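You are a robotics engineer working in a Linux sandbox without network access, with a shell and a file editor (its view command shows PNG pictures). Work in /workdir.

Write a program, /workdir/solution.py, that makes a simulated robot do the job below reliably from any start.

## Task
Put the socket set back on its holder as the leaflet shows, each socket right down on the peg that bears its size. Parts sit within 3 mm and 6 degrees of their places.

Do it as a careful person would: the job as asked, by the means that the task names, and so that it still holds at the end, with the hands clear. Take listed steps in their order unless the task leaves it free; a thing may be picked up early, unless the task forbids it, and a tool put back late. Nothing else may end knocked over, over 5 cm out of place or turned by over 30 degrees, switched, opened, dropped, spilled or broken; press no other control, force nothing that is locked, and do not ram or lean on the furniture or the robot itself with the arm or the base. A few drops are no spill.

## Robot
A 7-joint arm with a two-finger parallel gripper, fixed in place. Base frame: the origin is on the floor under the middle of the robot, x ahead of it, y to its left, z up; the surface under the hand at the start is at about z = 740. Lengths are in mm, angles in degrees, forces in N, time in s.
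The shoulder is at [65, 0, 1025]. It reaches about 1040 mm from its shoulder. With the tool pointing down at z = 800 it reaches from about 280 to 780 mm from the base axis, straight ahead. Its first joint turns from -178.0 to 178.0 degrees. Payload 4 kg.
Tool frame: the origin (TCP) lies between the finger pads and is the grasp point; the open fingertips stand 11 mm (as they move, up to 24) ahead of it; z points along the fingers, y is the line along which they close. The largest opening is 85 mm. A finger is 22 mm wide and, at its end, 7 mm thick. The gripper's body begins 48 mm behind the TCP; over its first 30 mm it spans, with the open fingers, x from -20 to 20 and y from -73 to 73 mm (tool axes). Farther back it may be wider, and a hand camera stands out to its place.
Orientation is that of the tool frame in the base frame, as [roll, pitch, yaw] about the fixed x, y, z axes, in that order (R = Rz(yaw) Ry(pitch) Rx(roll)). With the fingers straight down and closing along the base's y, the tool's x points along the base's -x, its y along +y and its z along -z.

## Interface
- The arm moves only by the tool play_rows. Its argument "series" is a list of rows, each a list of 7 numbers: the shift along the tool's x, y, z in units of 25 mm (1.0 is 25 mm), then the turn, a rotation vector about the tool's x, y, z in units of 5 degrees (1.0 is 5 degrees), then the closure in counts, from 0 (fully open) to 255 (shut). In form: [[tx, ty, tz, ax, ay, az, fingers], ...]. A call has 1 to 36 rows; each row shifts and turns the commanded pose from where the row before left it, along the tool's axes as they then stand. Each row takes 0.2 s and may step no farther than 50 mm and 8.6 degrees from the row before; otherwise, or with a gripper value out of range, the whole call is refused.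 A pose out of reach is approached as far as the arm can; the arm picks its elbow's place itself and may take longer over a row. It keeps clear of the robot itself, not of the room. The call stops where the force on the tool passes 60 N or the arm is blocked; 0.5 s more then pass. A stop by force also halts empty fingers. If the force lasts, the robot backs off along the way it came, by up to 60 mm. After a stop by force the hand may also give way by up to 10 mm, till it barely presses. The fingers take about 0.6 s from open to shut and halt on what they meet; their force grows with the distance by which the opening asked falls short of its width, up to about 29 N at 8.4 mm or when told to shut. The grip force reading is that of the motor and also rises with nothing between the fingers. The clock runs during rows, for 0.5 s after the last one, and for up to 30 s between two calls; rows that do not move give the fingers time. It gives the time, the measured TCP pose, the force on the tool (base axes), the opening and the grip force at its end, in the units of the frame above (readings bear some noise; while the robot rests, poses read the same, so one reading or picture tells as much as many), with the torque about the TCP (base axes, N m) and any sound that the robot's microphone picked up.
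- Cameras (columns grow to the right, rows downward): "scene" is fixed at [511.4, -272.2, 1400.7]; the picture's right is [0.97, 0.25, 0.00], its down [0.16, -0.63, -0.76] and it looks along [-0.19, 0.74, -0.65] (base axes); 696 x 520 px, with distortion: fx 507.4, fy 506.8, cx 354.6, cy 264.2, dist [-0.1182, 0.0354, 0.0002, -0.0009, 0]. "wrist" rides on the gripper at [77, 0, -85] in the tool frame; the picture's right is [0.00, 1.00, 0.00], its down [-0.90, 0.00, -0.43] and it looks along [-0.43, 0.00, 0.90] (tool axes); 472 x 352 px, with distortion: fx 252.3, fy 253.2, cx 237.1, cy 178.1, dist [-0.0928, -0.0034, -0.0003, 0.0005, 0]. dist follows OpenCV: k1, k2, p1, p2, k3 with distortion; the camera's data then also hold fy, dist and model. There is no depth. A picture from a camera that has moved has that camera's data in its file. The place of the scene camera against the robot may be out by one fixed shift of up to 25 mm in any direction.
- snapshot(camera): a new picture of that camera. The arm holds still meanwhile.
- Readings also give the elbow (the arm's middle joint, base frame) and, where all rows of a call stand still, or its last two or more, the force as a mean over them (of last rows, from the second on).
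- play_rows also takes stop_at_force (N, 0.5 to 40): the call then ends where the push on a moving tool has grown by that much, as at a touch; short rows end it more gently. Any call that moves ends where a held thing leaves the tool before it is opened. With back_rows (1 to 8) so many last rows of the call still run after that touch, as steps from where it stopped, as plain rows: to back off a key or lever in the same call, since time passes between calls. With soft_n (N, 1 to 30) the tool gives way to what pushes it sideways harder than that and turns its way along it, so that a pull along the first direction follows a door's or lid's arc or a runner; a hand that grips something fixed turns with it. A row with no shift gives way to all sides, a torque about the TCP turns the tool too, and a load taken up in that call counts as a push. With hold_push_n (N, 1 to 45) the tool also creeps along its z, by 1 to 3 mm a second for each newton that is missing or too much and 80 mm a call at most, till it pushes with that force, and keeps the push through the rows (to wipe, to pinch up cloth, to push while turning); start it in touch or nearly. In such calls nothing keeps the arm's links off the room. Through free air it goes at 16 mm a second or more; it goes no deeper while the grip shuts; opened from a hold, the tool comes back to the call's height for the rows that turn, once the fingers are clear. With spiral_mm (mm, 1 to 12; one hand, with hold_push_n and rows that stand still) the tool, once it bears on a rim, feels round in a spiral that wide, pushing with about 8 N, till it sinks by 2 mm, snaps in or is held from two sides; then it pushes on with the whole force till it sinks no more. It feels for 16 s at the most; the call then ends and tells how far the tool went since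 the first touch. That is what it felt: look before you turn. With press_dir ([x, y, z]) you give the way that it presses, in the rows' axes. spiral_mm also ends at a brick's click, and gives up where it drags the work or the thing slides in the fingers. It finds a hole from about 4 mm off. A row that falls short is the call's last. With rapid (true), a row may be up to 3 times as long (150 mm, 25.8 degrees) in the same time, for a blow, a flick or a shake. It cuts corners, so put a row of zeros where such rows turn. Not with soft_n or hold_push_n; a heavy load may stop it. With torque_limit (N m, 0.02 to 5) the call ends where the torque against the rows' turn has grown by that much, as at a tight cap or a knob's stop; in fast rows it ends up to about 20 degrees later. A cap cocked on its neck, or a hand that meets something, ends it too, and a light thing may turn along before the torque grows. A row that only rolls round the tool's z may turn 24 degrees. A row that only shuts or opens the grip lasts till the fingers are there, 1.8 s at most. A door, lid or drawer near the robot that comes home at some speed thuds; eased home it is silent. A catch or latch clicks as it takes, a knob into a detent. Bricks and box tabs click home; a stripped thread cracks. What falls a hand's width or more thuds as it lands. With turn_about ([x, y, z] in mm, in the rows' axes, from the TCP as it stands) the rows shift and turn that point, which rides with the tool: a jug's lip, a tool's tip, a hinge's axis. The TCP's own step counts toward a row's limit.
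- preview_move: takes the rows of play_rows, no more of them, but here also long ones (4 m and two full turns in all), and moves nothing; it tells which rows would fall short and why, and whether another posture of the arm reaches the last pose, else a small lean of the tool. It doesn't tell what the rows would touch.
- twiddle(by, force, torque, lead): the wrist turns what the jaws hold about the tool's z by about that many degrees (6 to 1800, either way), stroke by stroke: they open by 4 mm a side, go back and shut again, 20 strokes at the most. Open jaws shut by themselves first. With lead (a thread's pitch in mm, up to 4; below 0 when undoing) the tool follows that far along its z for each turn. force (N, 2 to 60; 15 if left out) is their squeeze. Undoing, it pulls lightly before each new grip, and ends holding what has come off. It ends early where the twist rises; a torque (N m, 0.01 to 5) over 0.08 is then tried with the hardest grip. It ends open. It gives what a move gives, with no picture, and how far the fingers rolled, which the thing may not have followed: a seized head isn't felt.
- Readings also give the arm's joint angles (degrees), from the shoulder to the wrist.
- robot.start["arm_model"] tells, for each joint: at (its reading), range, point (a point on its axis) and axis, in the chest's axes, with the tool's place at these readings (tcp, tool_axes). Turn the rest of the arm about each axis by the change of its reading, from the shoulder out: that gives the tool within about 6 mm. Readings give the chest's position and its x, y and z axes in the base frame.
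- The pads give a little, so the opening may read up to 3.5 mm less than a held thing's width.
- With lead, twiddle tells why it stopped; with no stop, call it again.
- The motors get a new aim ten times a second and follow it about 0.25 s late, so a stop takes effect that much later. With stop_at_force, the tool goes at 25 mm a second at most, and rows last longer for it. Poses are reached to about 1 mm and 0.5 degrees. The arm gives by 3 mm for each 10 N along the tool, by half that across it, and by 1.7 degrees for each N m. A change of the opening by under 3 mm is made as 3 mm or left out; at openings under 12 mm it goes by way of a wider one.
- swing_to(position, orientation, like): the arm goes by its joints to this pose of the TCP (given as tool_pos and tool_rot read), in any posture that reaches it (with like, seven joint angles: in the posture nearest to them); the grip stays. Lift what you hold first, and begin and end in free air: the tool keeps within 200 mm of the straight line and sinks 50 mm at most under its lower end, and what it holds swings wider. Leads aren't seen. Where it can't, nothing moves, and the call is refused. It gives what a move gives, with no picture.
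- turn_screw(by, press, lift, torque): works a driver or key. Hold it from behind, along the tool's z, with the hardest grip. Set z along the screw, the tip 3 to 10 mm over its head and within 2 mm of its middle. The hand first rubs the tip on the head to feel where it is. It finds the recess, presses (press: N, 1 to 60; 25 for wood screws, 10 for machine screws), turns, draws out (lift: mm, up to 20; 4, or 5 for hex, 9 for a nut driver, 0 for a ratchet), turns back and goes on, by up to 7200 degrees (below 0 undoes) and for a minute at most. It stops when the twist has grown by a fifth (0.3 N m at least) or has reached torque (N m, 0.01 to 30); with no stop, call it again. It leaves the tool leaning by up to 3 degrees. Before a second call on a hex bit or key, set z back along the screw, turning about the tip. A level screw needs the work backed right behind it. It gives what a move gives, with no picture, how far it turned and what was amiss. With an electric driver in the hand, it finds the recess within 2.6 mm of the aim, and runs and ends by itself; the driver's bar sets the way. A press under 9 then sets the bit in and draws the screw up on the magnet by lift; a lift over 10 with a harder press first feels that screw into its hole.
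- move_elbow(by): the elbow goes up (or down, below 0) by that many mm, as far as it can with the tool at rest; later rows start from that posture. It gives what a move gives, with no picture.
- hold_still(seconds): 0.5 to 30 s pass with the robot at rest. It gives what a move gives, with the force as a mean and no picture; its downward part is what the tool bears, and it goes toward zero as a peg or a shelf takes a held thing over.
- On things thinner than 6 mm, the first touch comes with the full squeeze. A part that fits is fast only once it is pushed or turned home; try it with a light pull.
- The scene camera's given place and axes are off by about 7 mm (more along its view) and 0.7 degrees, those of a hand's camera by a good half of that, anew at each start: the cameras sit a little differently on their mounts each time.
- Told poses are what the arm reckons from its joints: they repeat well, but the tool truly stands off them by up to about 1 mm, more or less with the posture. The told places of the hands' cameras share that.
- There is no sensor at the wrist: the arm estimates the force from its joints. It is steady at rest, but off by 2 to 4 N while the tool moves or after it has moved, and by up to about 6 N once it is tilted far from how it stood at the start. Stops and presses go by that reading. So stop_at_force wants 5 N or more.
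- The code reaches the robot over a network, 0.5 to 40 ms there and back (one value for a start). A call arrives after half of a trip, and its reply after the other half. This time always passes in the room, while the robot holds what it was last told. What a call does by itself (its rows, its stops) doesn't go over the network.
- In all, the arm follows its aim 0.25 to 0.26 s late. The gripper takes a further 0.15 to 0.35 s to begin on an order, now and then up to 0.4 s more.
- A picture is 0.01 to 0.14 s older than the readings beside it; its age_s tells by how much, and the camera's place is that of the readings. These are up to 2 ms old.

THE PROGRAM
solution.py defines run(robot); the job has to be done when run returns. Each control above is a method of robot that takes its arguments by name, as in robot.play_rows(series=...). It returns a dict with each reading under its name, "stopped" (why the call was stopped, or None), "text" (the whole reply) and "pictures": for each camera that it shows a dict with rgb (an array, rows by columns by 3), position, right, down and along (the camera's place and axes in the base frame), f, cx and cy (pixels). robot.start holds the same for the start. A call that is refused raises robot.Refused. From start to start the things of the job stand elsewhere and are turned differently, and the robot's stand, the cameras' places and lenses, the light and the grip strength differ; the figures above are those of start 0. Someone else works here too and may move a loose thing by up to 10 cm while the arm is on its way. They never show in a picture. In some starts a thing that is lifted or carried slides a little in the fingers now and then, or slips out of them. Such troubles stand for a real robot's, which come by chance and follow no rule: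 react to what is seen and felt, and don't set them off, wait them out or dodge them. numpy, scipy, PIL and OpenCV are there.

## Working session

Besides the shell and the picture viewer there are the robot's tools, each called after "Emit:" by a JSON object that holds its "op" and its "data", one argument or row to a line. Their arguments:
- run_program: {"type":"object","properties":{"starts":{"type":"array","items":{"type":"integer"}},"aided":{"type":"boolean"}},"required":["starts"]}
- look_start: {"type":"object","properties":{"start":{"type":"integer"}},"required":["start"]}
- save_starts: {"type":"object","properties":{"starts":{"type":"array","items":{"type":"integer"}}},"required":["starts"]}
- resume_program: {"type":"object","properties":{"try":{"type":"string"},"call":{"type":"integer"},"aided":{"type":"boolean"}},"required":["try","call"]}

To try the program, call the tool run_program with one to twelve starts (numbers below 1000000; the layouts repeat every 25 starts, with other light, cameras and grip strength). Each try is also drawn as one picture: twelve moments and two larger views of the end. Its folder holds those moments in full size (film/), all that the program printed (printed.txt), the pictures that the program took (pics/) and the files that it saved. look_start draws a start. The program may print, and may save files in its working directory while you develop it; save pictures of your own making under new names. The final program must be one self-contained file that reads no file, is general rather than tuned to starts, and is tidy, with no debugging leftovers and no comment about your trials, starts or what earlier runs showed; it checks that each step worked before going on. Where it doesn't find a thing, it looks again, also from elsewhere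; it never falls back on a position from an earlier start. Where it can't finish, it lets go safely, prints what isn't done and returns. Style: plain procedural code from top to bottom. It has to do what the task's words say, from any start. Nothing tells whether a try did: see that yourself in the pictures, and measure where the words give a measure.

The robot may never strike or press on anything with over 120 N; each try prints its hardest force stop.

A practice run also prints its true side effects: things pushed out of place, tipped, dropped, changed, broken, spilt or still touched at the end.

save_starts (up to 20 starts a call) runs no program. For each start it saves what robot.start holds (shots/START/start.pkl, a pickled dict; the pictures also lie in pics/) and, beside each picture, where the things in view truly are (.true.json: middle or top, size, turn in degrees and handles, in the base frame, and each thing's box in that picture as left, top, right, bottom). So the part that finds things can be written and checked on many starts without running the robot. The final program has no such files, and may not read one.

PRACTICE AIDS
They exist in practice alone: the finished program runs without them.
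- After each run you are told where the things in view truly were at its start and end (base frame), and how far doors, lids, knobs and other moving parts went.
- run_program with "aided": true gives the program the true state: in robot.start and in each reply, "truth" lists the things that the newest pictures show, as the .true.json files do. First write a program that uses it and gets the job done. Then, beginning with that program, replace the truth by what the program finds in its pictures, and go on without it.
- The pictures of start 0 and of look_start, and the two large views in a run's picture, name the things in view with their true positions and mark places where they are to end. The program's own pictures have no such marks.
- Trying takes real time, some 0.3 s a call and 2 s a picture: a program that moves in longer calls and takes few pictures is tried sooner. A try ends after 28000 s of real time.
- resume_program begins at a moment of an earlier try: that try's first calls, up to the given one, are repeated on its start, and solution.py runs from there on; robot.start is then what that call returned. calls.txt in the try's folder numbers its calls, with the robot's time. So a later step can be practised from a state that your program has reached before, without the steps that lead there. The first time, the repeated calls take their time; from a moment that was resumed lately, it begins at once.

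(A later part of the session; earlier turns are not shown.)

```bash
cd /workdir && cat src/30_holder.py src/35_shapes.py src/36_find.py
```

```text
# ---------------------------------------------------------------- the holder and the hand camera's mount

def plate_rim(margin):
    """Points round the plate, `margin` outside its edges, in the holder's frame."""
    u, v = (np.linspace(low - margin, high + margin, 9) for low, high in (PLATE_U, PLATE_V))
    return np.array([(a, b) for a in u for b in v if a in u[[0, -1]] or b in v[[0, -1]]])


def spot_holder(view):
    """The holder's frame as one picture gives it (yellow pegs and cradles on a blue plate), or None."""
    warm = warmth(view)
    relief = warm - cv2.medianBlur((warm * 127 + 128).astype(np.uint8), 21) / np.float32(127) + 128 / 127
    middles, areas = blobs(relief, 0.25)
    if len(middles) < 8:
        return None
    spots = on_level(view, middles, PLATE + 6)
    scale = view["f"] / np.linalg.norm(at_height(spots, PLATE) - view["position"], axis=1)
    spots = spots[(areas > 50 * scale ** 2) & (areas < 450 * scale ** 2)][:150]
    rims = np.array([plate_rim(-12), plate_rim(16)])
    best, best_score = None, 0.0
    for a, b in itertools.permutations(spots, 2):
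        if abs(np.linalg.norm(a - b) - abs(FRONT_ROW)) > 7:
            continue
        for u in PEG_U:
            frame = np.array([0, 0, bearing(a - b) - 90])
            frame[:2] = a - from_frame(frame, [u, BACK_ROW])
            for reach in (14, 9, 6):
                apart = np.linalg.norm(from_frame(frame, PEGS)[:, None] - spots, axis=2)
                found = apart.min(1) < reach
                if found.sum() < 4:
                    break
                model, seen = PEGS[found] @ [1, 1j], spots[apart.argmin(1)[found]] @ [1, 1j]
                turn = np.angle(np.vdot(model - model.mean(), seen - seen.mean()))
                origin = seen.mean() - model.mean() * np.exp(1j * turn)
                frame = np.array([origin.real, origin.imag, np.degrees(turn)])
            if found.sum() < 9:
                continue
            inside, outside = sample(view, warm, at_height(from_frame(frame, rims), PLATE))
            astray = np.sum(inside > -0.05) + np.sum(outside < -0.05)
            score = np.clip(1 - (apart.min(1) / 12) ** 2, 0, 1).sum() - astray / 2 + 4
            if score > best_score:
                best, best_score = frame, score
    return best


def peg_outline(view, place, yaw):
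    """The middle, in pixels, and the area of a peg's outline."""
    corners = project(view, PEG_CORNERS @ rot_z(yaw).T + at_height(place, PLATE))
    hull = corners[cv2.convexHull(corners.astype(np.float32), returnPoints=False)[:, 0]]
    following = np.roll(hull, -1, 0)
    cross = hull[:, 0] * following[:, 1] - hull[:, 1] * following[:, 0]
    if abs(cross.sum()) < 1e-3:
        return hull.mean(0), 0.0
    return (hull + following).T @ cross / (3 * cross.sum()), abs(cross.sum()) / 2


def seen_pegs(view, frame, reach):
    """(peg's number, pixel place) for the bare pegs that show whole, within `reach` mm of where the frame has them."""
    warm = warmth(view)
    places = from_frame(frame, PEGS)
    on_pegs = sample(view, warm, at_height(places, PLATE + 6), 0.0)
    beside = sample(view, warm, at_height(from_frame(frame, PEGS + [17, 10]), PLATE), 0.0)
    if not (on_pegs > 0.3).any() or not (beside < -0.1).any():
        return []
    middles, areas = blobs(warm, 0.45 * np.median(beside[beside < -0.1]) + 0.55 * np.median(on_pegs[on_pegs > 0.3]), 4)
    found = []
    for number, place in enumerate(places):
        middle, area = peg_outline(view, place, frame[2])
        fitting = middles[(areas > 0.75 * area) & (areas < 1.25 * area)]
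        apart = np.linalg.norm(fitting - middle, axis=1)
        inside = np.all((middle > np.sqrt(area)) & (middle < np.array(warm.shape[::-1]) - np.sqrt(area)))
        if inside and len(fitting) and apart.min() < reach * np.sqrt(area) / 13:
            found.append((number, fitting[apart.argmin()]))
    return found


def fit_mount(views, sightings, mount, holder):
    """The hand camera's mount and the holder's frame that best explain the sighted pegs, and the misfit in pixels."""
    def misfit(x):
        places = from_frame(x[6:9], PEGS)
        errors = []
        for view, pegs, slack in zip(views, sightings, x[9:].reshape(-1, 3)):
            view = corrected(dict(view, position=view["position"] + slack), x[:6])
            errors += [peg_outline(view, places[number], x[8])[0] - pixel for number, pixel in pegs]
        return np.concatenate([x[:3] / 20, x[3:6] / 2, x[9:]] + errors)

    fit = least_squares(misfit, np.r_[mount, holder, np.zeros(3 * len(views))], loss="soft_l1", f_scale=0.4, xtol=1e-5)
    return fit.x[:6], fit.x[6:9], np.percentile(abs(fit.fun[6 + 3 * len(views):]), 80)


def calibrate(views, guess):
    """The hand camera's mount and the holder's frame, from uncorrected views of the pegs; None if they disagree."""
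    frames = [(view, spot_holder(corrected(view, guess))) for view in views]
    frames = [(view, frame) for view, frame in frames if frame is not None]
    groups = {tuple(i for i, (_, other) in enumerate(frames)
                    if np.linalg.norm(from_frame(other, PEGS) - from_frame(frame, PEGS), axis=1).max() < 22)
              for _, frame in frames}
    best, most = None, 90
    for group in sorted(groups, key=len, reverse=True)[:4]:
        sightings = [seen_pegs(corrected(frames[i][0], guess), frames[i][1], 4.0) for i in group]
        if len(group) < 3 or sum(map(len, sightings)) < 20:
            continue
        mount, holder, _ = fit_mount([frames[i][0] for i in group], sightings, guess, frames[group[0]][1])
        sightings = [seen_pegs(corrected(view, mount), holder, 5.0) for view in views]
        if sum(map(len, sightings)) > 1.1 * most:
            mount, holder, misfit = fit_mount(views, sightings, mount, holder)
            if misfit < 0.6:
                best, most = (mount, holder), sum(map(len, sightings))
    return best


# ---------------------------------------------------------------- the things' shapes, laid over pictures

@functools.cache
def rods(name, whole=True):
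    """A thing as round rods in its own frame, which begins at the middle of its foot: (end, other end, radius).

    Unless `whole`, the square that stands out on top of some parts is left off.
    """
    if name in TOOLS:
        return [(np.array(a, float), np.array(b, float), radius) for a, b, radius in TOOLS[name]["rods"]]
    kind, _, width, height, drive = PARTS[name].values()
    steps = {"extension": [(26, width / 2), (height - 14, 8)], "adaptor": [(24, width / 2), (29, 8.5)]}.get(
        kind, [(height, width / 2)])
    if whole and steps[-1][0] < height:
        steps.append((height, 0.62 * drive))
    return [(np.array([0.0, 0, low]), np.array([0.0, 0, high]), radius)
            for (low, _), (high, radius) in zip([(0, 0)] + steps, steps)]


def is_socket(name):
    return name in PARTS and PARTS[name]["kind"] in ("deep", "short", "plug")


def stands(name, pose):
    """Tells whether a thing is a part that stands on one of its ends."""
    return name in PARTS and abs(pose[1][2, 2]) > 0.9


def long_axis(name, pose):
    return pose[1][:, 0 if name in TOOLS else 2]


def middle_of(name, pose):
    return pose[0] + pose[1][:, 2] * (13 if name in TOOLS else PARTS[name]["height"] / 2)


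def top_of(name, pose):
    """The middle of a standing part's upper end; for other things their middle."""
    return middle_of(name, pose) + [0, 0, PARTS[name]["height"] / 2 if stands(name, pose) else 0]


def resting(name, place, floor, yaw, tip=0):
    """The pose of a thing on a level floor with its middle over a place. A part may be tipped by 90 or 180 degrees;
    a lying extension sags onto the end of its shank."""
    if tip == 90 and PARTS[name]["kind"] == "extension":
        (_, knee, thick), (_, end, thin) = rods(name, False)
        tip += bearing([end[2] - knee[2], thick - thin])
    rotation = rot_z(yaw) @ rot_y(tip)
    return (at_height(place - middle_of(name, (0, rotation))[:2], floor - (body_points(name) @ rotation[2]).min()),
            rotation)


def unit(vectors):
    return vectors / np.maximum(np.linalg.norm(vectors, axis=-1, keepdims=True), 1e-9)


def round_contour(shape, eye):
    """Points and directions along the edges of rods that show from an eye; all in the rods' frame."""
    points, directions = [], []
    for a, b, radius in shape:
        axis = unit(b - a)
        across = np.cross(axis, eye - a)
        side = unit(across + [0, 1e-6, 0])
        normals = heading(np.linspace(0, 360, int(radius * 1.6) + 8, endpoint=False)) @ [side, np.cross(axis, side)]
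        for end, facing in ((a, -axis), (b, axis)):
            shows = (facing @ (eye - end) > 0) | (normals @ (eye - end) > radius)
            points.append(end + radius * normals[shows])
            directions.append(np.cross(axis, normals[shows]))
        count = int(np.linalg.norm(b - a) * np.linalg.norm(across) / np.linalg.norm(eye - a) / 4)
        if count and np.linalg.norm(across) > 1.2 * radius:
            lean = radius / np.linalg.norm(across)
            for way in (-1, 1):
                offset = radius * (way * side * np.sqrt(1 - lean ** 2) + lean * np.cross(side, axis))
                points.append(np.linspace(a, b, count + 2)[1:-1] + offset)
                directions.append(np.tile(axis, (count, 1)))
    points, directions = np.concatenate(points), np.concatenate(directions)
    rays = points + np.array([2, 5, 9, 14, 20, 30, 45, 70])[:, None, None] * unit(eye - points)
    hidden = np.zeros(len(points), bool)
    for a, b, radius in shape:
        along = (rays - a) @ unit(b - a)
        within = np.linalg.norm(np.cross(rays - a, unit(b - a)), axis=2) < radius - 0.5
        hidden |= (within & (along > 0.2) & (along < np.linalg.norm(b - a) - 0.2)).any(0)
    return points[~hidden], directions[~hidden]


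def polygon(sides, width, height, per_side=6):
    """Points and directions along a level hexagon (a corner on x) or square (a side across x)."""
    normals = heading(np.repeat(90 + 360 / sides * np.arange(sides), per_side))
    directions = normals @ [[0, 1], [-1, 0]]
    along = np.tile(np.linspace(-0.8, 0.8, per_side), sides)[:, None] * np.tan(np.pi / sides)
    return at_height(width / 2 * (normals + along * directions), height), at_height(directions, 0)


def end_contour(name, top):
    """The hexagon or the square at the top of a part, or the square at its foot."""
    if top:
        return polygon(6 if is_socket(name) else 4, PARTS[name]["drive"], PARTS[name]["height"])
    return polygon(4, SQUARE, 0)


def edge_strength(view, points, directions):
    """How clearly the picture has an edge at each point that runs in its direction; NaN where it shows none of it."""
    pixels = project(view, points)
    dx, dy = np.moveaxis(unit(project(view, points + directions) - pixels), -1, 0)
    edges = pick(view["edges"], pixels)
    return edges[..., 0] * (dy * dy - dx * dx) - edges[..., 1] * 2 * dx * dy


def match(views, name, pose, trials):
    """How well the edges in the views follow a thing's contour, for each trial.

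    A trial changes the pose by a shift and a turn (base axes) and spins the hexagon or square alone.
    """
    turns = Rotation.from_rotvec(trials[:, 3:6], degrees=True).as_matrix() @ pose[1]
    spins = turns @ Rotation.from_euler("z", trials[:, 6:], degrees=True).as_matrix()
    positions = (pose[0] + trials[:, :3])[:, None]
    standing = stands(name, pose)
    total, count = np.zeros((2, 1 + standing, len(trials)))
    for view in views:
        contours = [(*round_contour(rods(name, not standing), (view["position"] - pose[0]) @ pose[1]), turns)]
        if standing:
            contours.append((*end_contour(name, pose[1][2, 2] > 0), spins))
        for i, (points, directions, rotations) in enumerate(contours):
            strength = edge_strength(view, points @ rotations.mT + positions, directions @ rotations.mT)
            total[i] += np.nansum(strength, 1)
            count[i] += np.isfinite(strength).sum(1)
    return np.exp(np.log(np.maximum(total / (count + 4) + 0.1, 0.02)).mean(0)) - 0.1


def changed(pose, trial):
    return pose[0] + trial[:3], Rotation.from_rotvec(trial[3:6], degrees=True).as_matrix() @ pose[1] @ rot_z(trial[6])


def shift_along(direction):
    return np.pad(direction, (0, 4))


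def turn_about(pose, pivot, axis):
    """The trial that turns a pose by a degree about an axis through a point."""
    return np.r_[np.radians(np.cross(axis, pose[0] - pivot)), axis, 0]


def search(views, name, pose, moves, steps):
    """The best pose on a grid, and its match: each of the moves is tried in so many steps, from -1 to 1 times."""
    shares = np.array(list(itertools.product(*(np.linspace(-1, 1, n) for n in np.broadcast_to(steps, len(moves))))))
    trials = shares @ np.array(moves, float)
    scores = match(views, name, pose, trials)
    return changed(pose, trials[scores.argmax()]), scores.max()


# ---------------------------------------------------------------- finding things in many views at once

def level_grid(job, low, high, grain):
    """Base x, y of a grid whose columns and rows run along the holder's u and v."""
    return from_frame(job["holder"], np.dstack(np.meshgrid(*(np.arange(a, b, grain) for a, b in zip(low, high)))))


def on_plate(job, points, margin=0.0):
    u, v = np.moveaxis(into_frame(job["holder"], points), -1, 0)
    return np.max([PLATE_U[0] - u, u - PLATE_U[1], PLATE_V[0] - v, v - PLATE_V[1]], 0) < margin


def colours(views, grid, z):
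    """What each view shows of a grid at a level; NaN where it shows nothing."""
    return np.exp([sample(view, view["tones"], at_height(grid, z)) for view in views]) - 15


def bench_colour(job, views):
    """The bench's warmth and brightness, taken round the holder."""
    grid = level_grid(job, (-180, -250), (480, 90), 6)
    seen = colours(views, grid, TABLE)[:, ~on_plate(job, grid, 5)]
    seen = seen[np.isfinite(seen[..., 0])]
    return np.median((seen[:, 0] - seen[:, 2]) / (seen[:, 0] + seen[:, 2] + 1)), np.median(seen)


def bare_share(job, views, grid):
    """For each place, the share of the views of it that show the bare bench; 1 where there is none."""
    seen = colours(views, grid, TABLE)
    warm, bright = job["bench colour"]
    other = (abs((seen[..., 0] - seen[..., 2]) / (seen[..., 0] + seen[..., 2] + 1) - warm) > 0.05)
    other |= seen.mean(-1) < 0.3 * bright
    return (1 - other.sum(0) / np.maximum(np.isfinite(seen[..., 0]).sum(0), 1)).astype(np.float32)


def metal_share(job, views, points):
    """For each point, the share of the views that show metal or the plug socket's band there: not the bench, the plate
    or its pegs."""
    red, green, blue = np.moveaxis(np.exp([sample(view, view["tones"], points) for view in views]) - 15, -1, 0)
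    warm, bright = job["bench colour"]
    colder = warm - (red - blue) / (red + blue + 1)
    metal = np.where((red + green + blue < bright) | (red > 1.6 * green), 1, np.clip(colder / 0.04 - 0.6, 0, 1))
    return np.nansum(metal * (colder < 0.28), 0) / (np.isfinite(red).sum(0) + 0.1)


def find_leaflet(job, grid, bare, grain):
    """The level frame in the middle of the leaflet's lower edge, or None."""
    offsets = np.dstack(np.meshgrid(*[np.arange(-90, 91) * grain] * 2))
    behind = into_frame(job["holder"], grid)[..., 1] > PLATE_V[1] + 10
    best, best_score = None, 0.55
    for yaw in range(-25, 26):
        u, v = np.moveaxis(into_frame(np.array([0, 0, yaw]), offsets), -1, 0)
        inside = (abs(u) < LEAFLET_WIDTH / 2) & (v > 0) & (v < 24)
        around = (abs(u) < LEAFLET_WIDTH / 2 + 24) & (abs(v) < 24) & ~inside
        scores = cv2.filter2D(bare, -1, (around / around.sum() - inside / inside.sum()).astype(np.float32)) * behind
        if scores.max() > best_score:
            best, best_score = np.r_[grid.reshape(-1, 2)[scores.argmax()], job["holder"][2] + yaw], scores.max()
    return best


def map_bench(job, views):
    """Notes the leaflet, the rims of other big things on the bench, and the places that are well inside its edges."""
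    grain = 3.0
    grid = level_grid(job, (-460, -420), (660, 280), grain)
    job["bench colour"] = bench_colour(job, views)
    bare = bare_share(job, views, grid)
    leaflet = find_leaflet(job, grid, bare, grain)
    if leaflet is None:
        return False
    job["leaflet"] = leaflet, LEAFLET_WIDTH / 2 + 5
    seen = np.isfinite(colours(views, grid, TABLE)[..., 0]).any(0)
    bench = cv2.morphologyEx(((bare > 0.5) & seen).astype(np.uint8), cv2.MORPH_OPEN, np.ones((7, 7)))
    cv2.fillConvexPoly(bench, cv2.convexHull(cv2.findNonZero(bench)), 1)
    u, v = np.moveaxis(into_frame(leaflet, grid), -1, 0)
    open_bench = (bench > 0) & ~on_plate(job, grid, 6) & ((v < -6) | (abs(u) > LEAFLET_WIDTH / 2 + 6))
    covered = cv2.morphologyEx((bare < 0.4).astype(np.uint8), cv2.MORPH_CLOSE, np.ones((7, 7))) & open_bench
    big = cv2.morphologyEx(covered, cv2.MORPH_OPEN, np.ones((25, 25)))
    job["clutter"] = grid[(big > 0) & (cv2.erode(big, np.ones((3, 3))) == 0)][::2]
    job["bench"] = dict(grid=grid, grain=grain, **{
        area: grain * cv2.distanceTransform(mask.astype(np.uint8), cv2.DIST_L2, 5)
        for area, mask in (("whole", bench), ("open", open_bench & (big == 0)))})
    return True


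def inset(job, points, area="open"):
    """How far places lie inside the "whole" bench, or inside the "open" bench beside the plate and other big things."""
    bench = job["bench"]
    cells = (into_frame(job["holder"], points) - into_frame(job["holder"], bench["grid"][0, 0])) / bench["grain"]
    return pick(bench[area], cells, 0.0)


def focus(views, grid, z):
    """The mean of the views' edges on a grid at a level: only what lies at that level stays sharp."""
    total, count = 0, 0.7
    for view in views:
        tones = sample(view, view["tones"], at_height(grid, z))
        total = total + edge_map(tones, 2 / GRAIN, 0.03 * GRAIN)
        count = count + np.isfinite(tones[..., :1])
    return (total / count).astype(np.float32)


def response(edges, kernel):
    """How well a grid's edges follow a kernel, whose angles are twice those of its edges; 0 where it isn't free."""
    field, free = edges
    return free * (cv2.filter2D(field[..., 0], -1, kernel.real) + cv2.filter2D(field[..., 1], -1, kernel.imag))


def kernel_places(reach):
    steps = np.arange(-int(reach / GRAIN) - 3, int(reach / GRAIN) + 4) * GRAIN
    return steps + 1j * steps[:, None]


def ring_strength(edges, radius):
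    places = kernel_places(radius)
    weights = np.exp(-(abs(places) - radius) ** 2 / 1.3)
    return response(edges, weights / weights.sum() * np.exp(2j * np.angle(places)))


def dabs(points):
    """For each point a soft dab on a kernel, along the last axis."""
    points = points[:, :2] @ [1, 1j]
    weights = np.exp(-abs(kernel_places(abs(points).max())[..., None] - points) ** 2 / 4)
    return weights / weights.sum((0, 1))


def outline_strength(edges, points, directions):
    return response(edges, dabs(points) @ -(directions[:, :2] @ [1, 1j]) ** 2 / len(points))


@functools.cache
def section(name):
    """Points on a part's lengthwise section and round it, with weights that give the mean within less that without."""
    inside, outside = [], []
    for a, b, radius in rods(name):
        for z in np.arange(a[2] + 3, b[2] - 2, 5):
            inside += [(0, y, z) for y in np.linspace(3 - radius, radius - 3, 4)]
            outside += [(0, y, z) for y in (-radius - 5, radius + 5)]
    outside += [(0, y, z) for y in np.linspace(-7, 7, 5) for z in (-6, PARTS[name]["height"] + 6)]
    return np.array(inside + outside), np.r_[np.full(len(inside), 1 / len(inside)),
                                             np.full(len(outside), -1 / len(outside))]


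def peaks(scores, grid, count):
    """The places of the highest peaks of a map."""
    tops = (scores == cv2.dilate(scores, np.ones((31, 31)))) & (scores > 0.12)
    return grid[tops][np.argsort(-scores[tops])[:count]]


def views_of(views, point, count=8):
    """The nearest of the views that show a point."""
    showing = [view for view in views if np.isfinite(sample(view, view["tones"], point[None])).all()]
    return sorted(showing, key=lambda view: np.linalg.norm(view["position"] - point))[:count]


def finish_agrees(job, views, name, points):
    """From 1 downwards: how well points on a part are as grey, and as black or as bright, as that part should be."""
    seen = np.exp([sample(view, view["tones"], points) for view in views]) - 15
    seen = seen[np.isfinite(seen[..., 0])]
    if not len(seen):
        return 0.5
    warm, bright = job["bench colour"]
    grey = np.mean(abs((seen[:, 0] - seen[:, 2]) / (seen[:, 0] + seen[:, 2] + 10) - warm + 0.05) < 0.17)
    shade = np.median(seen) / bright
    black = PARTS[name]["kind"] in ("deep", "adaptor")
    return (1 - np.clip((shade - 0.45) / 0.3 if black else (0.42 - shade) / 0.2, 0, 1) / 2) * min(1, grey / 0.7)


def fit_standing(job, views, name, pose, reach, steps=5):
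    """The pose and the match of a part that stands within `reach` of a pose, turned any way."""
    half_turn = 30 if is_socket(name) and pose[1][2, 2] > 0 else 45
    pose, _ = search(views, name, pose, [reach * SHIFT_X, reach * SHIFT_Y, half_turn * 5 / 6 * SPIN], (steps, steps, 6))
    fine = 1.3 * reach / (steps - 1)
    pose, score = search(views, name, pose, [fine * SHIFT_X, fine * SHIFT_Y, half_turn / 6 * SPIN], 3)
    kind, _, width, height, drive = PARTS[name].values()
    radius, z = {"extension": (9.7, 26), "adaptor": (10, 24)}.get(kind, (width / 4 + 0.28 * drive, height))
    rim = at_height(radius * heading(np.arange(0, 360, 20)), z * (pose[1][2, 2] > 0))
    return pose, score * finish_agrees(job, views, name, placed(rim, pose))


def fit_lying(views, name, pose, reach, propped=0.0):
    """The pose and the match of a thing that lies within `reach` of a pose, and up to `propped` higher or lower."""
    per_mm = np.degrees(1 / (110 if name in TOOLS else max(PARTS[name]["height"] / 2, 30)))
    for scale in (1, 0.4, 0.15):
        along, pivot = long_axis(name, pose), middle_of(name, pose)
        across = unit(np.cross(UP, along))
        moves = [reach * shift_along(across), reach * per_mm * turn_about(pose, pivot, UP)]
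        pose, _ = search(views, name, pose, scale * np.array(moves), 9)
        if propped:
            moves = [propped * SHIFT_Z, propped * per_mm * turn_about(pose, pivot, across), 2 * shift_along(across)]
            pose, _ = search(views, name, pose, scale * np.array(moves), (7, 7, 3))
        pose, score = search(views, name, pose, [1.5 * scale * reach * shift_along(along)], 17)
    return pose, score


def floor_at(job, place):
    return np.where(on_plate(job, place), PLATE, TABLE)


def settle_lying(job, views, name, place, yaw, reach):
    """The pose and the match of a thing that lies near a place: flat, unless the plate or its pegs prop it up."""
    pose, score = fit_lying(views, name, resting(name, place, floor_at(job, place), yaw, 90 * (name in PARTS)), reach)
    if on_plate(job, placed(body_points(name), pose)).any():
        propped, propped_score = fit_lying(views, name, raised(pose, 4), 4, 7)
        body = placed(body_points(name), propped)
        if (floor_at(job, body) - body[:, 2]).max() < 3 and propped_score > 1.1 * score:
            pose, score = propped, propped_score
    if name in TOOLS:
        return pose, score
    points, weights = placed(section(name)[0], pose), section(name)[1]
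    filled = metal_share(job, views, points) @ weights
    return pose, (score + filled) * 0.46 * finish_agrees(job, views, name, points[weights > 0])


def standing_parts(job, views, name, grid, edges, tips):
    """(pose, match) for each place where the edges hint at a part standing, tipped by one of `tips`."""
    kind, _, width, height, drive = PARTS[name].values()
    rings = {"extension": [(height, 6.8), (25, 10.8), (25, 8)], "adaptor": [(height, 5.3), (25, 11.3)]}.get(
        kind, [(height, width / 2), (height, 0.525 * drive)])
    for tip in tips:
        strength = np.mean([ring_strength(edges(z), radius) for z, radius in rings], 0)
        for spot in peaks(strength, grid, 14 if kind == "extension" else 9):
            pose = resting(name, spot, floor_at(job, spot), 0, tip)
            showing = views_of(views, top_of(name, pose), 6)
            if len(showing) > 1:
                yield fit_standing(job, showing, name, pose, 2.4)
        rings = [(height, width / 2), (height, 7.2)]


def lying_parts(job, views, name, grid, edges, metal):
    """(pose, match) for each place where the edges and the metal hint at a part lying on its side."""
    flat = resting(name, [0, 0], 0, 0, 90)
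    outline, directions = round_contour(rods(name), (900 * UP - flat[0]) @ flat[1])
    points, weights = section(name)
    level = edges(PARTS[name]["width"] / 2)
    yaws = np.arange(0, 180 if is_socket(name) else 360, min(10, 450 / PARTS[name]["height"]))
    strengths = np.array([outline_strength(level, placed(outline, pose), directions @ pose[1].T)
                          + level[1] * cv2.filter2D(metal, -1, dabs(placed(points, pose)) @ weights) - 0.3
                          for pose in (turned(flat, 0 * UP, yaw) for yaw in yaws)])
    for *spot, yaw in peaks(strengths.max(0), np.dstack([grid, yaws[strengths.argmax(0)]]), 8):
        showing = views_of(views, at_height(spot, PLATE), 6)
        if len(showing) > 1:
            yield settle_lying(job, showing, name, np.array(spot), job["holder"][2] + yaw, 5)


def covers(name, pose, points, margin):
    """Tells which places are within a margin of a thing, as seen from above."""
    return np.any([np.hypot(points[..., 0] - x, points[..., 1] - y) < radius + margin
                   for x, y, radius, _ in posts_of(name, pose)], 0)


def find_parts(job, views, names, fallen):
    """Poses of the named parts: upright on the bench or, if `fallen`, any way and also on the plate."""
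    grid = level_grid(job, BENCH_LOW, BENCH_HIGH, GRAIN)
    plate = on_plate(job, grid)
    metal = fallen and np.concatenate([metal_share(job, views, at_height(rows, floor_at(job, rows) + 10))
                                       for rows in np.array_split(grid, 6)]).astype(np.float32)
    free = (inset(job, grid) > 0) | (fallen & on_plate(job, grid, 15))
    for name, pose in job["places"].items():
        free[free] = ~covers(name, pose, grid[free], 6)
    level = functools.cache(lambda z: focus(views, grid, z))

    def edges(height):
        on_bench = level(TABLE + height)
        return (np.where(plate[..., None], level(PLATE + height + 3), on_bench) if fallen else on_bench), free

    found = []
    for name in names:
        fits = [*standing_parts(job, views, name, grid, edges, (0, 180) if fallen and is_socket(name) else (0,)),
                *(lying_parts(job, views, name, grid, edges, metal) if fallen else [])]
        found += [(score, name, pose) for pose, score in fits if score > FOUND]
    things, poses, scores = [], {}, np.zeros((len(names), len(found)))
    for score, name, pose in sorted(found, key=lambda fit: -fit[0]):
        same = [i for i, (other, place) in enumerate(things) if covers(other, place, middle_of(name, pose), 7)
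                or covers(name, pose, middle_of(other, place), 7)]
        cell = names.index(name), min(same, default=len(things))
        things += [] if same else [(name, pose)]
        if cell not in poses:
            poses[cell], scores[cell] = pose, score
    return {names[cell[0]]: poses[cell] for cell in zip(*linear_sum_assignment(-scores)) if cell in poses}


def find_tool(job, views, name):
    """The pose of a tool, found by its handle's colour, or None."""
    grid = level_grid(job, BENCH_LOW, BENCH_HIGH, 2.0)
    seen = colours(views, grid, TABLE + 13)
    mean = np.nansum(seen, 0) / np.maximum(np.isfinite(seen).sum(0), 1) + 5
    channel = TOOLS[name]["channel"]
    tint = np.log(mean[..., channel] / mean[..., 1]) + (channel - 1) * job["bench colour"][0]
    mask = cv2.morphologyEx((tint > TOOLS[name]["tint"]).astype(np.uint8), cv2.MORPH_OPEN, np.ones((5, 5)))
    count, labels = cv2.connectedComponents(mask)
    start, end, radius = rods(name)[-2]
    best, best_score = None, FOUND
    for label in range(1, count):
        middle, sides, angle = cv2.minAreaRect(grid[labels == label].astype(np.float32))
        if abs(max(sides) - (end - start)[0]) > 25 or min(sides) > 2 * radius + 16:
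            continue
        showing = views_of(views, at_height(middle, PLATE), 6)
        for yaw in angle + 90 * (sides[1] > sides[0]) + np.array([0, 180]):
            pose, score = settle_lying(job, showing, name, middle - heading(yaw) * (start + end)[0] / 2, yaw, 8)
            if score > best_score:
                best, best_score = pose, score
    return best
```

```bash
cd /workdir && cat src/40_room.py src/50_motion.py src/55_look.py
```

```text
# ---------------------------------------------------------------- room for the hand

def tip_ahead(opening):
    """How far the fingertips stand ahead of the TCP."""
    return np.sqrt(57.5 ** 2 - (opening / 2 - 5.5) ** 2) - 33


@functools.cache
def hand_points(opening):
    """Points on the outside of the hand, in the tool frame."""
    tip, face = tip_ahead(opening), opening / 2
    boxes = [  # one half of the hand: x from, x to, y from, y to, z from, z to, spacing
        (-11, 11, face, face + 7.5, tip - 38, tip, 3.7),
        (-9, 9, face + 7, face + 12.5, tip - 38, tip - 6, 4.5),
        (-17.5, 17.5, face, face + 18, tip - 60, tip - 36, 6),
        (-14, 14, face + 18, face + 31, tip - 66, tip - 42, 6),
        (-18, 18, 10, 55 + 0.22 * opening, -100, tip - 60, 9),
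        (-20, 20, 0, 45, -100, -48, 10),
        (-38, 38, 0, 38, -310, -100, 15),
        (-58, -30, 0, 25, -126, -86, 10),
        (35, 102, 0, 17, -130, -95, 10),
        (58, 102, 0, 17, -118, -70, 9),
        (0, 82, 0, 48, -174, -143, 14)]
    points = []
    for *limits, spacing in boxes:
        low, high = np.array(limits[::2], float), np.array(limits[1::2], float)
        steps = [np.linspace(a, b, 1 + int(np.ceil((b - a) / spacing))) for a, b in zip(low, high)]
        grid = np.stack(np.meshgrid(*steps), -1).reshape(-1, 3)
        points.append(grid[((grid == low) | (grid == high)).any(1)])
    points = np.concatenate(points)
    return np.concatenate([points, points * [1, -1, 1]]).astype(np.float32)


@functools.cache
def body_points(name):
    """Points on the outside of a thing, in its own frame."""
    points = []
    for a, b, radius in rods(name):
        across = np.cross(unit(b - a), [0, 1, 0])
        ring = radius * heading(np.arange(0, 360, 30)) @ [across, [0, 1, 0]]
        points += [middle + ring for middle in np.linspace(a, b, 2 + int(np.linalg.norm(b - a) / 12))]
    return np.concatenate(points).astype(np.float32)


def posts_of(name, pose):
    """A thing as upright round posts: rows of x, y, radius and top."""
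    rows = []
    for a, b, radius in rods(name):
        a, b = pose[0] + pose[1] @ a, pose[0] + pose[1] @ b
        level = np.linalg.norm((b - a)[:2])
        if level < 3:
            rows.append((*b[:2], radius, max(a[2], b[2]) + 17 * (name in TOOLS)))
        else:
            rows += [(x, y, radius, z + radius) for x, y, z in np.linspace(a, b, 2 + int(level / 5))]
    return rows


def posts(job, without=None):
    """All that stands on the bench, as posts."""
    rows = [(*xy, 8.5, PLATE + PEG_HEIGHT) for xy in from_frame(job["holder"], PEGS)]
    rows += [(*xy, 3, PLATE + CRADLE_HEIGHT) for xy in from_frame(job["holder"], CRADLE_WALLS)]
    rows += [(*xy, 5, TABLE + CLUTTER_HEIGHT) for xy in job["clutter"]]
    for name, pose in job["places"].items():
        if name != without:
            rows += posts_of(name, pose)
    return np.array(rows, np.float32)


def room_at(places, obstacles):
    """For each place, the distance to the nearest of the posts, as seen from above."""
    apart = np.linalg.norm(places[:, None, :2] - obstacles[:, :2], axis=2) - obstacles[:, 2]
    return apart.min(1, initial=1000.0)


def clearance(job, points, obstacles):
    """The least distance from base points to the posts, the bench, the plate and the leaflet."""
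    x, y, z = points.T
    middle = points.mean(0)[:2]
    span = np.hypot(x - middle[0], y - middle[1]).max()
    near = obstacles[(np.linalg.norm(obstacles[:, :2] - middle, axis=1) < span + 60) & (obstacles[:, 3] > z.min() - 40)]
    u, v = into_frame(job["holder"], points).T
    gaps = [z - TABLE, np.max([z - PLATE, PLATE_U[0] - u, u - PLATE_U[1], PLATE_V[0] - v, v - PLATE_V[1]], 0)]
    if len(near):
        low = points[z < near[:, 3].max() + 40]
        beside = np.hypot(low[:, :1] - near[:, 0], low[:, 1:2] - near[:, 1]) - near[:, 2]
        above = low[:, 2:] - near[:, 3]
        gaps.append(np.where((beside > 0) & (above > 0), np.hypot(beside, above), np.maximum(beside, above)))
    frame, half_width = job["leaflet"]
    u, v = into_frame(frame, points).T
    in_front = heading(LEAFLET_LEAN) @ [-v, z - TABLE]
    gaps.append(np.max([in_front, z - LEAFLET_TOP, abs(u) - half_width], 0) - 5)
    return min(40.0, *(gap.min() for gap in gaps))


def placed(points, pose):
    return points @ pose[1].T.astype(np.float32) + pose[0].astype(np.float32)


def ceiling(job):
    """The level above which the hand is clear of the loose things, wherever somebody may have put them."""
    waiting = [PARTS[name]["height"] for name in PARTS if name not in job["done"]]
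    return TABLE + max(waiting + [45]) + 14


# ---------------------------------------------------------------- moving

def tool_pose(job):
    reading = job["reading"]
    return (np.array(reading["tool_pos"], float),
            Rotation.from_euler("xyz", reading["tool_rot"], degrees=True).as_matrix())


def difference(start, end):
    """The shift and the turn from one pose to another, in the first one's axes."""
    return start[1].T @ (end[0] - start[0]), Rotation.from_matrix(start[1].T @ end[1]).as_rotvec(degrees=True)


def between(start, end, share):
    shift, turn = difference(start, end)
    return start[0] + start[1] @ shift * share, start[1] @ Rotation.from_rotvec(turn * share, degrees=True).as_matrix()


def line(start, end, step=40.0):
    """The poses of a straight move, a row apart, without the first."""
    shift, turn = difference(start, end)
    count = int(np.ceil(max(np.linalg.norm(shift) / step, np.linalg.norm(turn) / 7.5, 1e-6)))
    return [between(start, end, (i + 1) / count) for i in range(count)]


def play(job, poses, **options):
    """Plays one call's rows through the poses. Tells whether it ran without a stop."""
    closure = float(np.clip(round((OPEN - job["opening"]) * 255 / OPEN), 0, 255))
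    rows = [[*map(float, shift / 25), *map(float, turn / 5), closure]
            for shift, turn in map(difference, [job["aim"]] + poses, poses)]
    try:
        job["reading"] = job["robot"].play_rows(series=rows, **options)
    except job["robot"].Refused:
        return False
    job["aim"] = tool_pose(job) if job["reading"]["stopped"] else poses[-1]
    return not job["reading"]["stopped"]


def follow(job, poses, opening=None, **options):
    """Goes through the poses in free air. Tells whether the hand came to the last one."""
    if opening is not None:
        job["opening"] = opening
    for first in range(0, len(poses), 36):
        if not play(job, poses[first:first + 36], **options):
            return False
        shift, turn = difference(job["aim"], tool_pose(job))
        if np.linalg.norm(shift) > 12 or np.linalg.norm(turn) > 4:
            job["aim"] = tool_pose(job)
            return False
    job["aim"] = between(job["aim"], tool_pose(job), 0.25)
    return True


def move(job, pose, opening=None, step=40.0, **options):
    return follow(job, line(job["aim"], pose, step), opening, **options)


def set_fingers(job, opening):
    """Opens or shuts the hand where it is."""
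    job["opening"] = opening
    if not play(job, [job["aim"]]):
        play(job, [job["aim"]])


def within_reach(pose):
    """The pose, drawn towards the robot or pushed away from it as far as the elbow and the wrist need."""
    wrist = wrist_of(pose)
    radius = np.hypot(*wrist[:2])
    folded, stretched, upright = np.sqrt(np.maximum(
        np.array([268.0, 724.0, FOREARM]) ** 2 - (wrist[2] - np.array([0, 0, UPPER_ARM])) ** 2, 50 ** 2))
    allowed = np.clip(radius, max(folded, upright + 30), stretched)
    joints = posture((pose[0] + at_height(wrist[:2], 0) * (allowed / radius - 1), pose[1]))
    joints[5] = min(joints[5], 112.9)
    return pose_of(joints)


def column(pose, rise):
    """A pose and those straight above it, as far as the arm can keep to that."""
    return [pose] + [within_reach(raised(pose, by)) for by in np.linspace(0, rise, 1 + int(np.ceil(rise / 40)))[1:]]


def through(corners, step):
    """The poses of straight moves from corner to corner, without the first."""
    return [pose for a, b in itertools.pairwise(corners) for pose in line(a, b, step)]


def joint_steps(start, end, step):
    """Postures from one to another, at most `step` apart in each joint, without the first."""
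    return np.linspace(start, end, 2 + int(abs(end - start).max() / step))[1:]


def joints_now(job):
    return np.array(job["reading"]["joint angles"], float)


def swing(job, goal, like):
    """Goes by the joints to a pose in free air, in the posture given, or by rows where the robot's own body is in
    the way of that. Tells whether the hand came there."""
    try:
        job["reading"] = job["robot"].swing_to(
            position=goal[0].tolist(), like=like.tolist(),
            orientation=Rotation.from_matrix(goal[1]).as_euler("xyz", degrees=True).tolist())
    except job["robot"].Refused:
        return follow(job, through([job["aim"], *map(pose_of, joint_steps(joints_now(job), like, 6)[:-1]), goal], 30))
    job["aim"] = tool_pose(job) if job["reading"]["stopped"] else goal
    return not job["reading"]["stopped"]


def route(job, goal, opening):
    """The columns of poses over the hand and over a goal, high enough to swing from the one to the other."""
    points = hand_points(round(max(job["reading"]["opening"], opening) / 5) * 5)[::2]
    obstacles, start, floor = posts(job), job["aim"], ceiling(job)
    twist = joints_now(job) - posture(start)
    level, best, best_room = min(start[0][2], goal[0][2]), None, -np.inf
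    while best is None or (best_room < 12 and level < 1130):
        up, down = (column(pose, max(0.0, level - pose[0][2])) for pose in (start, goal))
        across = [up[-1], *map(pose_of, joint_steps(posture(up[-1]) + twist, posture(down[-1]), 4))]
        room = min(min(clearance(job, spots, obstacles), spots[:, 2].min() - floor + 14)
                   for spots in (placed(points, pose) for pose in across))
        if room > best_room + 1:
            best, best_room = (up, down), room
        level += np.clip(14 - room, 10, 40)
    return best


def travel(job, goal, opening):
    """Takes the empty hand straight up as far as needed, across above all things and straight down to a pose.

    The way across is made by the joints, which keeps the elbow up and the wrist away from its stops.
    """
    up, down = route(job, goal, opening)
    if (len(up) > 1 or opening != job["opening"]) and not follow(job, through(up, 38) or up, opening):
        return False
    if not all(swing(job, pose_of(joints), joints) for joints in joint_steps(joints_now(job), posture(down[-1]), 50)):
        return False
    return len(down) == 1 or follow(job, through(down[::-1], 38))


def clear_level(job, pose, points, obstacles):
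    """The lowest level of the TCP at which points that ride with the tool pass clear over the place of a pose."""
    rise = TABLE + CARRY_HEIGHT - placed(points, pose)[:, 2].min()
    for _ in range(30):
        gap = clearance(job, placed(points, within_reach(raised(pose, rise))), obstacles)
        if gap > 14:
            break
        rise += max(6, 15 - gap)
    return pose[0][2] + rise


def way_round(job, goal):
    """Poses that take the held thing from above where it is to above a goal, well round the tall things and clear
    over the low ones, and a posture near each."""
    start, obstacles = job["aim"], posts(job)
    tall = obstacles[obstacles[:, 3] > TABLE + 37]
    points = np.concatenate([hand_points(round(job["width"]))[::2], placed(body_points(job["held"]), job["grip"])])
    sweep = [start, *map(pose_of, joint_steps(joints_now(job), posture(goal), 10))]
    postures = np.linspace(joints_now(job), posture(goal), 3 + len(through(sweep, 22)))
    direct = [start, *map(pose_of, postures[1:-1]), goal]
    aside = (1 - np.linspace(-1, 1, len(direct))[:, None] ** 2) * unit(np.cross(UP, goal[0] - start[0]))
    ways = []
    for bulge in (0, 40, -40, 80, -80, 120, -120, 170, -170):
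        way = [(position + bulge * shift, rotation) for (position, rotation), shift in zip(direct, aside)]
        levels = maximum_filter1d([clear_level(job, pose, points, obstacles) for pose in way], 5)
        way = [within_reach(raised(pose, level - pose[0][2])) for pose, level in zip(way, levels)]
        places = np.array([pose[0][:2] for pose in way])
        crowding = np.clip(80 - room_at(places, tall), 0, None) + 12 * on_plate(job, places)
        risky = min(map(joint_room, way)) < -2 or inset(job, places, "whole").min() < 50
        cost = levels.mean() + levels.max() / 4 + crowding.mean() / 2 + abs(bulge) / 15
        ways.append((cost + 200 * (risky and bulge != 0), way))
    return min(ways, key=lambda way: way[0])[1], postures


def haul(job, goal):
    """Carries the held thing steadily to a pose of the tool. Tells whether it came there.

    A hand that leans far goes by its joints, since rows would wind up its wrist.
    """
    way, postures = way_round(job, goal)
    up, down = (column(pose, max(0.0, above[0][2] - pose[0][2])) for pose, above in ((job["aim"], way[0]),
                                                                                     (goal, way[-1])))
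    if min(-pose[1][2, 2] for pose in way) > 0.93:
        return follow(job, through(up + way[1:-1] + down[::-1], 24))
    stops = list(zip(way[1:-1] + down[-1:], postures[1:]))[::-3][::-1]
    return (follow(job, through(up, 24)) and all(swing(job, *stop) for stop in stops)
            and follow(job, through(down[::-1], 24)))


def back_off(job, by=70.0):
    """Goes straight up, as far as the arm can of that."""
    follow(job, through(column(job["aim"], by), 20))


def bear_down(job, tool, force, pivot=None, steer=0.6, beyond=2.0):
    """Lowers the hand towards a pose in short steps, until it pushes with `force` or is `beyond` the pose, and eases
    off again. Gives how far above the pose the hand came to rest.

    Under load the arm yields sideways, so each step steers it back. With a pivot, the hand rocks about the vertical
    through it while the way down is hard.
    """
    at_rest, last, rocked = np.array(job["reading"]["ft_force"]), np.inf, 0
    for _ in range(26):
        off, push = tool_pose(job)[0] - tool[0], job["reading"]["ft_force"] - at_rest
        stuck, last = last - off[2] < 0.3, off[2]
        rock = pivot is not None and stuck and push[2] > 8 and off[2] > 1.5 and rocked < 4
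        if off[2] < -beyond or (stuck and push[2] > force - 1.5 and not rock):
            break
        down = np.clip((force - push[2]) / 2, 0, 3)
        aim = job["aim"][0] + np.r_[push[:2] / 8 - steer * off[:2], -down], tool[1]
        rocked += rock
        rocking = [turned(aim, pivot, side * (1 + 1.5 * rocked)) for side in (1, 1, 0, -1, -1)] if rock else []
        if not play(job, rocking + [aim]):
            break
    left = tool_pose(job)[0][2] - tool[0][2]
    move(job, (tool_pose(job)[0], tool[1]), step=8)
    return left


def look_out(job, turn):
    """Brings the hand high over the bench at a bearing from the robot, with the elbow up."""
    if job["aim"][0][2] < 1085:
        back_off(job, 1090 - job["aim"][0][2])
    goal = at_height(SHOULDER[:2] + 430 * heading(turn), 1110), hand(turn, 25)
    swing(job, goal, posture(goal))


def snapshot(job):
    view = prepared(job["robot"].snapshot(camera="wrist")["pictures"]["wrist"])
    return with_edges(corrected(view, job["mount"]), job["reading"]["opening"])


def look_at(job, target, distance, lean=0.0, side=0.0):
    """Takes a picture of a point from this far. The line of sight leans by `lean`, and comes from the far side of
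    the point as the robot sees it, turned by about `side`."""
    obstacles, points = posts(job), hand_points(OPEN)[::2]
    best, best_cost = None, np.inf
    for turn, tilt in itertools.product(sorted(range(-150, 151, 15), key=lambda a: abs(a - side)), range(-10, 46, 5)):
        off_axis = lean - CAMERA_LEAN + tilt
        cost = abs(off_axis) / 6 + abs(turn - side) / (4 if lean else 12)
        if not -21 <= off_axis <= 13 or cost >= best_cost:
            continue
        rotation = hand(outwards(target) + turn, tilt)
        back = at_height(heading(lean)[1] * heading(outwards(target) + turn), heading(lean)[0])
        wanted = target + distance * back - rotation @ CAMERA_AT
        rise = max(0.0, ceiling(job) - placed(points, (wanted, rotation))[:, 2].min())
        for extra in (0, 20, 40, 70, 100):
            pose = within_reach((wanted + back / back[2] * (rise + extra), rotation))
            if joint_room(pose) > 0 and clearance(job, placed(points, pose), obstacles) > 14:
                cost += (rise + extra) / 4 + np.linalg.norm(np.cross(pose[0] - wanted, back)) / 1.5
                if cost < best_cost:
                    best, best_cost = pose, cost
                break
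    if best is not None:
        travel(job, best, OPEN)
    return snapshot(job)


def look_from(job, target, distance, lean, direction):
    """Takes a picture of a point from the side that lies in a direction of the base frame."""
    side = wrap(direction - outwards(target))
    return look_at(job, target, distance, *((lean, side) if abs(side) < 100 else (-lean, wrap(side - 180))))


# ---------------------------------------------------------------- looking for things

def view_from_above(job, place, distance=350, lean=0.0, side=0.0):
    """A picture of a place on the bench, given in the holder's frame."""
    return look_at(job, at_height(from_frame(job["holder"], place), TABLE), distance, lean, side)


def scan_bench(job, shift=0.0):
    return [view_from_above(job, (u + shift, v - shift / 2))
            for i, u in enumerate((-230, -85, 60, 205, 350, 495)) for v in (-310, -150, 30)[::(-1) ** i]]


def locate_holder(job):
    """Finds the holder roughly: from the room's camera, else by looking round from high up."""
    frame = spot_holder(prepared(job["robot"].start["pictures"]["scene"]))
    if frame is None:
        frame = spot_holder(prepared(job["robot"].snapshot(camera="scene")["pictures"]["scene"]))
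    for turn in np.arange(5) * 35 - 30:
        if frame is not None:
            break
        look_out(job, turn)
        frame = spot_holder(snapshot(job))
    return frame


def find_missing(job, views, fallen):
    """Notes where the things are that have no known place, as far as the views show them."""
    for name in set(TOOLS) - set(job["places"]):
        pose = find_tool(job, views, name)
        if pose is not None:
            job["places"][name] = pose
    names = [name for name in PARTS if name not in job["places"]]
    if names:
        job["places"].update(find_parts(job, views, names, fallen))


def survey(job):
    """Measures the hand camera's mount, the holder and the bench, and finds the things. Tells whether it could."""
    look_out(job, outwards(job["aim"][0]))
    job["holder"] = locate_holder(job)
    if job["holder"] is None:
        return False
    job["leaflet"] = np.r_[from_frame(job["holder"], [150, 70]), job["holder"][2]], 350
    views = []
    for shift in (0, 50):
        for side, lean, distance in ((45, 25, 330), (120, 20, 300), (-120, 20, 300), (-45, 0, 300)):
            views.append(view_from_above(job, (150 + shift, -50 - shift), distance, lean, side))
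        views += scan_bench(job, shift)
        fit = next(filter(None, (calibrate(views, depth * np.eye(6)[2]) for depth in (0, 15, -15))), None)
        if fit is not None:
            job["holder"] = fit[1]
            true_views = [corrected(view, fit[0]) for view in views]
            if map_bench(job, true_views):
                job["mount"] = fit[0]
                find_missing(job, true_views, False)
                return True
    return False


def still_there(job, views, name):
    """Tells whether the views leave it likely that a thing is where it was last seen."""
    pose = job["places"][name]
    showing = views_of(views, top_of(name, pose), 3)
    if not showing:
        return True
    if stands(name, pose):
        return fit_standing(job, showing, name, pose, 2.4)[1] > 0.25
    return search(showing, name, pose, [2 * SHIFT_X, 2 * SHIFT_Y], 5)[1] > 0.25


def take_stock(job, near=None, views=()):
    """Looks round a point and over the whole bench for the things that are not where they were."""
    views = list(views)
    if near is not None:
        views += [view_from_above(job, np.clip(into_frame(job["holder"], near) + step, BENCH_LOW + 60,
                                               BENCH_HIGH - [60, 180]), 290)
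                  for step in ((0, 0), (90, 60), (90, -100), (-90, -100), (-90, 60))]
    job["scans"] += 1
    views += scan_bench(job, 35 * (job["scans"] % 3 - 1))
    for name in set(job["places"]) - job["done"]:
        if not still_there(job, views, name):
            del job["places"][name]
    find_missing(job, views, True)


def square_scores(views, pose):
    """How clearly the rim of the square at the bottom of a socket shows, for each of the three ways it can lie."""
    scores = []
    for turn in (0, 60, 120):
        rotation = pose[1] @ rot_z(turn)
        inner, rim = (placed(polygon(4, width, 12, 8)[0], (pose[0], rotation)) for width in (10.4, 12.7))
        directions = polygon(4, 10.4, 12, 8)[1] @ rotation.T
        scores.append(np.mean([np.nan_to_num(edge_strength(view, inner, directions) + np.mean(
            sample(view, view["tones"], rim) - sample(view, view["tones"], inner), -1)) for view in views]))
    return np.array(scores)


def measure_standing(job, name):
    """Close views of a standing part and its exact pose, which is None if that part does not stand there."""
    pose = job["places"][name]
    views = [look_at(job, top_of(name, pose), 135, 25, side) for side in (45, -45)]
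    pose, score = fit_standing(job, views, name, pose, 5, 9)
    if on_plate(job, pose[0]):
        pose, _ = search(views, name, pose, [3 * SHIFT_X, 3 * SHIFT_Y, 10 * SHIFT_Z], (7, 7, 11))
        pose, score = fit_standing(job, views, name, pose, 2)
    if score < 0.5 * FOUND:
        return views, None
    views.append(look_at(job, top_of(name, pose), 120, 0, -30))
    place, floor = pose[0][:2], top_of(name, pose)[2] - PARTS[name]["height"]
    expected = name, 180 * (pose[1][2, 2] < 0)
    rivals = {(other, 0) for other in set(PARTS) - job["done"]
              if abs(PARTS[other]["height"] - PARTS[name]["height"]) < 13} | {(name, 180 * is_socket(name)), expected}
    fits = {(other, tip): fit_standing(job, views, other, resting(other, place, floor, 0, tip), 1.6)
            for other, tip in rivals}
    other, tip = max(fits, key=lambda rival: fits[rival][1] + 0.08 * (rival == expected))
    pose, score = fits[other, tip]
    if score < FOUND:
        return views, None
    if other != name:
        job["places"][other] = pose
        return views, None
    for scale in (1, 0.4):
        pose, _ = search(views, name, pose, [0.6 * scale * SHIFT_X, 0.6 * scale * SHIFT_Y, 4 * scale * SPIN], 5)
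    if tip or not is_socket(name):
        return views, pose
    for side in (15, 60, -75):
        views.append(look_at(job, top_of(name, pose), 120, 0, side))
        scores = square_scores(views[2:], pose)
        if np.diff(np.sort(scores))[-1] > 0.35:
            break
    return views, (pose[0], pose[1] @ rot_z(60 * scores.argmax()))


def reversed_part(name, pose):
    """The pose of a part that lies in the same place, end for end."""
    return composed(pose, (PARTS[name]["height"] * UP, rot_y(180)))


def figures_score(views, name, pose):
    """How clearly a socket's size is written near its top, in white on black or in black on chrome."""
    kind, _, width, height, _ = PARTS[name].values()
    low, high, sign = (height - 15, height - 6, 1) if kind == "deep" else (height - 15.5, height - 7, -1)
    normals = at_height(heading(np.arange(0, 360, 4)), 0)
    bands = np.linspace([low - 6, low, high + 1], [low - 1.5, high, high + 3.5], 8, axis=1)
    points = placed(width / 2 * normals[:, None, None] + bands[..., None] * UP, pose)
    marks = []
    for view in views:
        below, on, above = sign * sample(view, view["tones"], points).mean((2, 3)).T
        facing = normals @ pose[1].T @ unit(view["position"] - middle_of(name, pose)) > 0.55
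        marks.append(np.where(facing, np.clip(on - np.maximum(below, above), 0, 0.4), np.nan))
    marks = np.array(marks)[:, np.isfinite(marks).sum(0) > 1]
    return np.nanmedian(marks, 0).sum() if marks.size else 0.0


def ends_score(views, name, pose):
    """How clearly the hexagon and the square of a lying socket show at the ends where the pose has them."""
    height, score = PARTS[name]["height"], 0.0
    for top in (True, False):
        points, directions = end_contour(name, top)
        turns = [pose[1] @ rot_z(turn) for turn in np.linspace(0, 60 if top else 90, 9)[1:]]
        facing = [view for view in views
                  if unit(view["position"] - placed(height * top * UP, pose)) @ pose[1][:, 2] * (2 * top - 1) > 0.3]
        score += max(sum(np.nan_to_num(edge_strength(view, placed(points, (pose[0], turn)), directions @ turn.T)).mean()
                         for view in facing) for turn in turns)
    return score


def measure_lying(job, name):
    """Close views of a lying thing and its exact pose, which is None if it does not lie there."""
    pose = job["places"][name]
    middle, along = middle_of(name, pose), long_axis(name, pose)
    if name in TOOLS:
        views = [look_at(job, middle + shift * along, 190, lean, side)
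                 for shift, lean, side in ((-50, 20, 60), (0, 0, 0), (50, 20, -60))]
    else:
        views = [look_from(job, middle, 150, lean, bearing(along) + side)
                 for lean, side in ((40, 0), (25, 90), (40, 180), (25, 270))]
    rolled, _ = search(views, name, pose, [20 * shift_along(unit(np.cross(UP, along)))], 21)
    pose, score = max((settle_lying(job, views, name, middle_of(name, rolled)[:2], bearing(along) + turn, 6)
                       for turn in ((0,) if name in TOOLS else (0, 180))), key=lambda fit: fit[1])
    if score < FOUND:
        return views, None
    if is_socket(name):
        pose = max(pose, reversed_part(name, pose),
                   key=lambda each: ends_score(views, name, each) + figures_score(views, name, each) / 2)
    return views, pose


def measure(job, name):
    return (measure_standing if stands(name, job["places"][name]) else measure_lying)(job, name)


def inspect(job, name):
    """Measures a thing from close by and checks those round it and along its way. Tells whether it was found."""
    for _ in range(4):
        if name not in job["places"]:
            take_stock(job)
            continue
        views, pose = measure(job, name)
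        if pose is None:
            take_stock(job, job["places"].pop(name)[0], views)
            continue
        job["places"][name] = pose
        aims = (pose[0] + 2 * home(job, name)[0]) / 3, middle_of(name, pose)
        wide = [look_at(job, aim, 300) for aim in aims]
        moved = [other for other, place in job["places"].items()
                 if other not in job["done"] and np.linalg.norm(place[0] - aims, axis=1).min() < 220
                 and not still_there(job, wide if other == name else wide + views, other)]
        if moved:
            take_stock(job, job["places"][moved[0]][0], wide)
        if job["places"].get(name) is pose:
            return True
    return False
```

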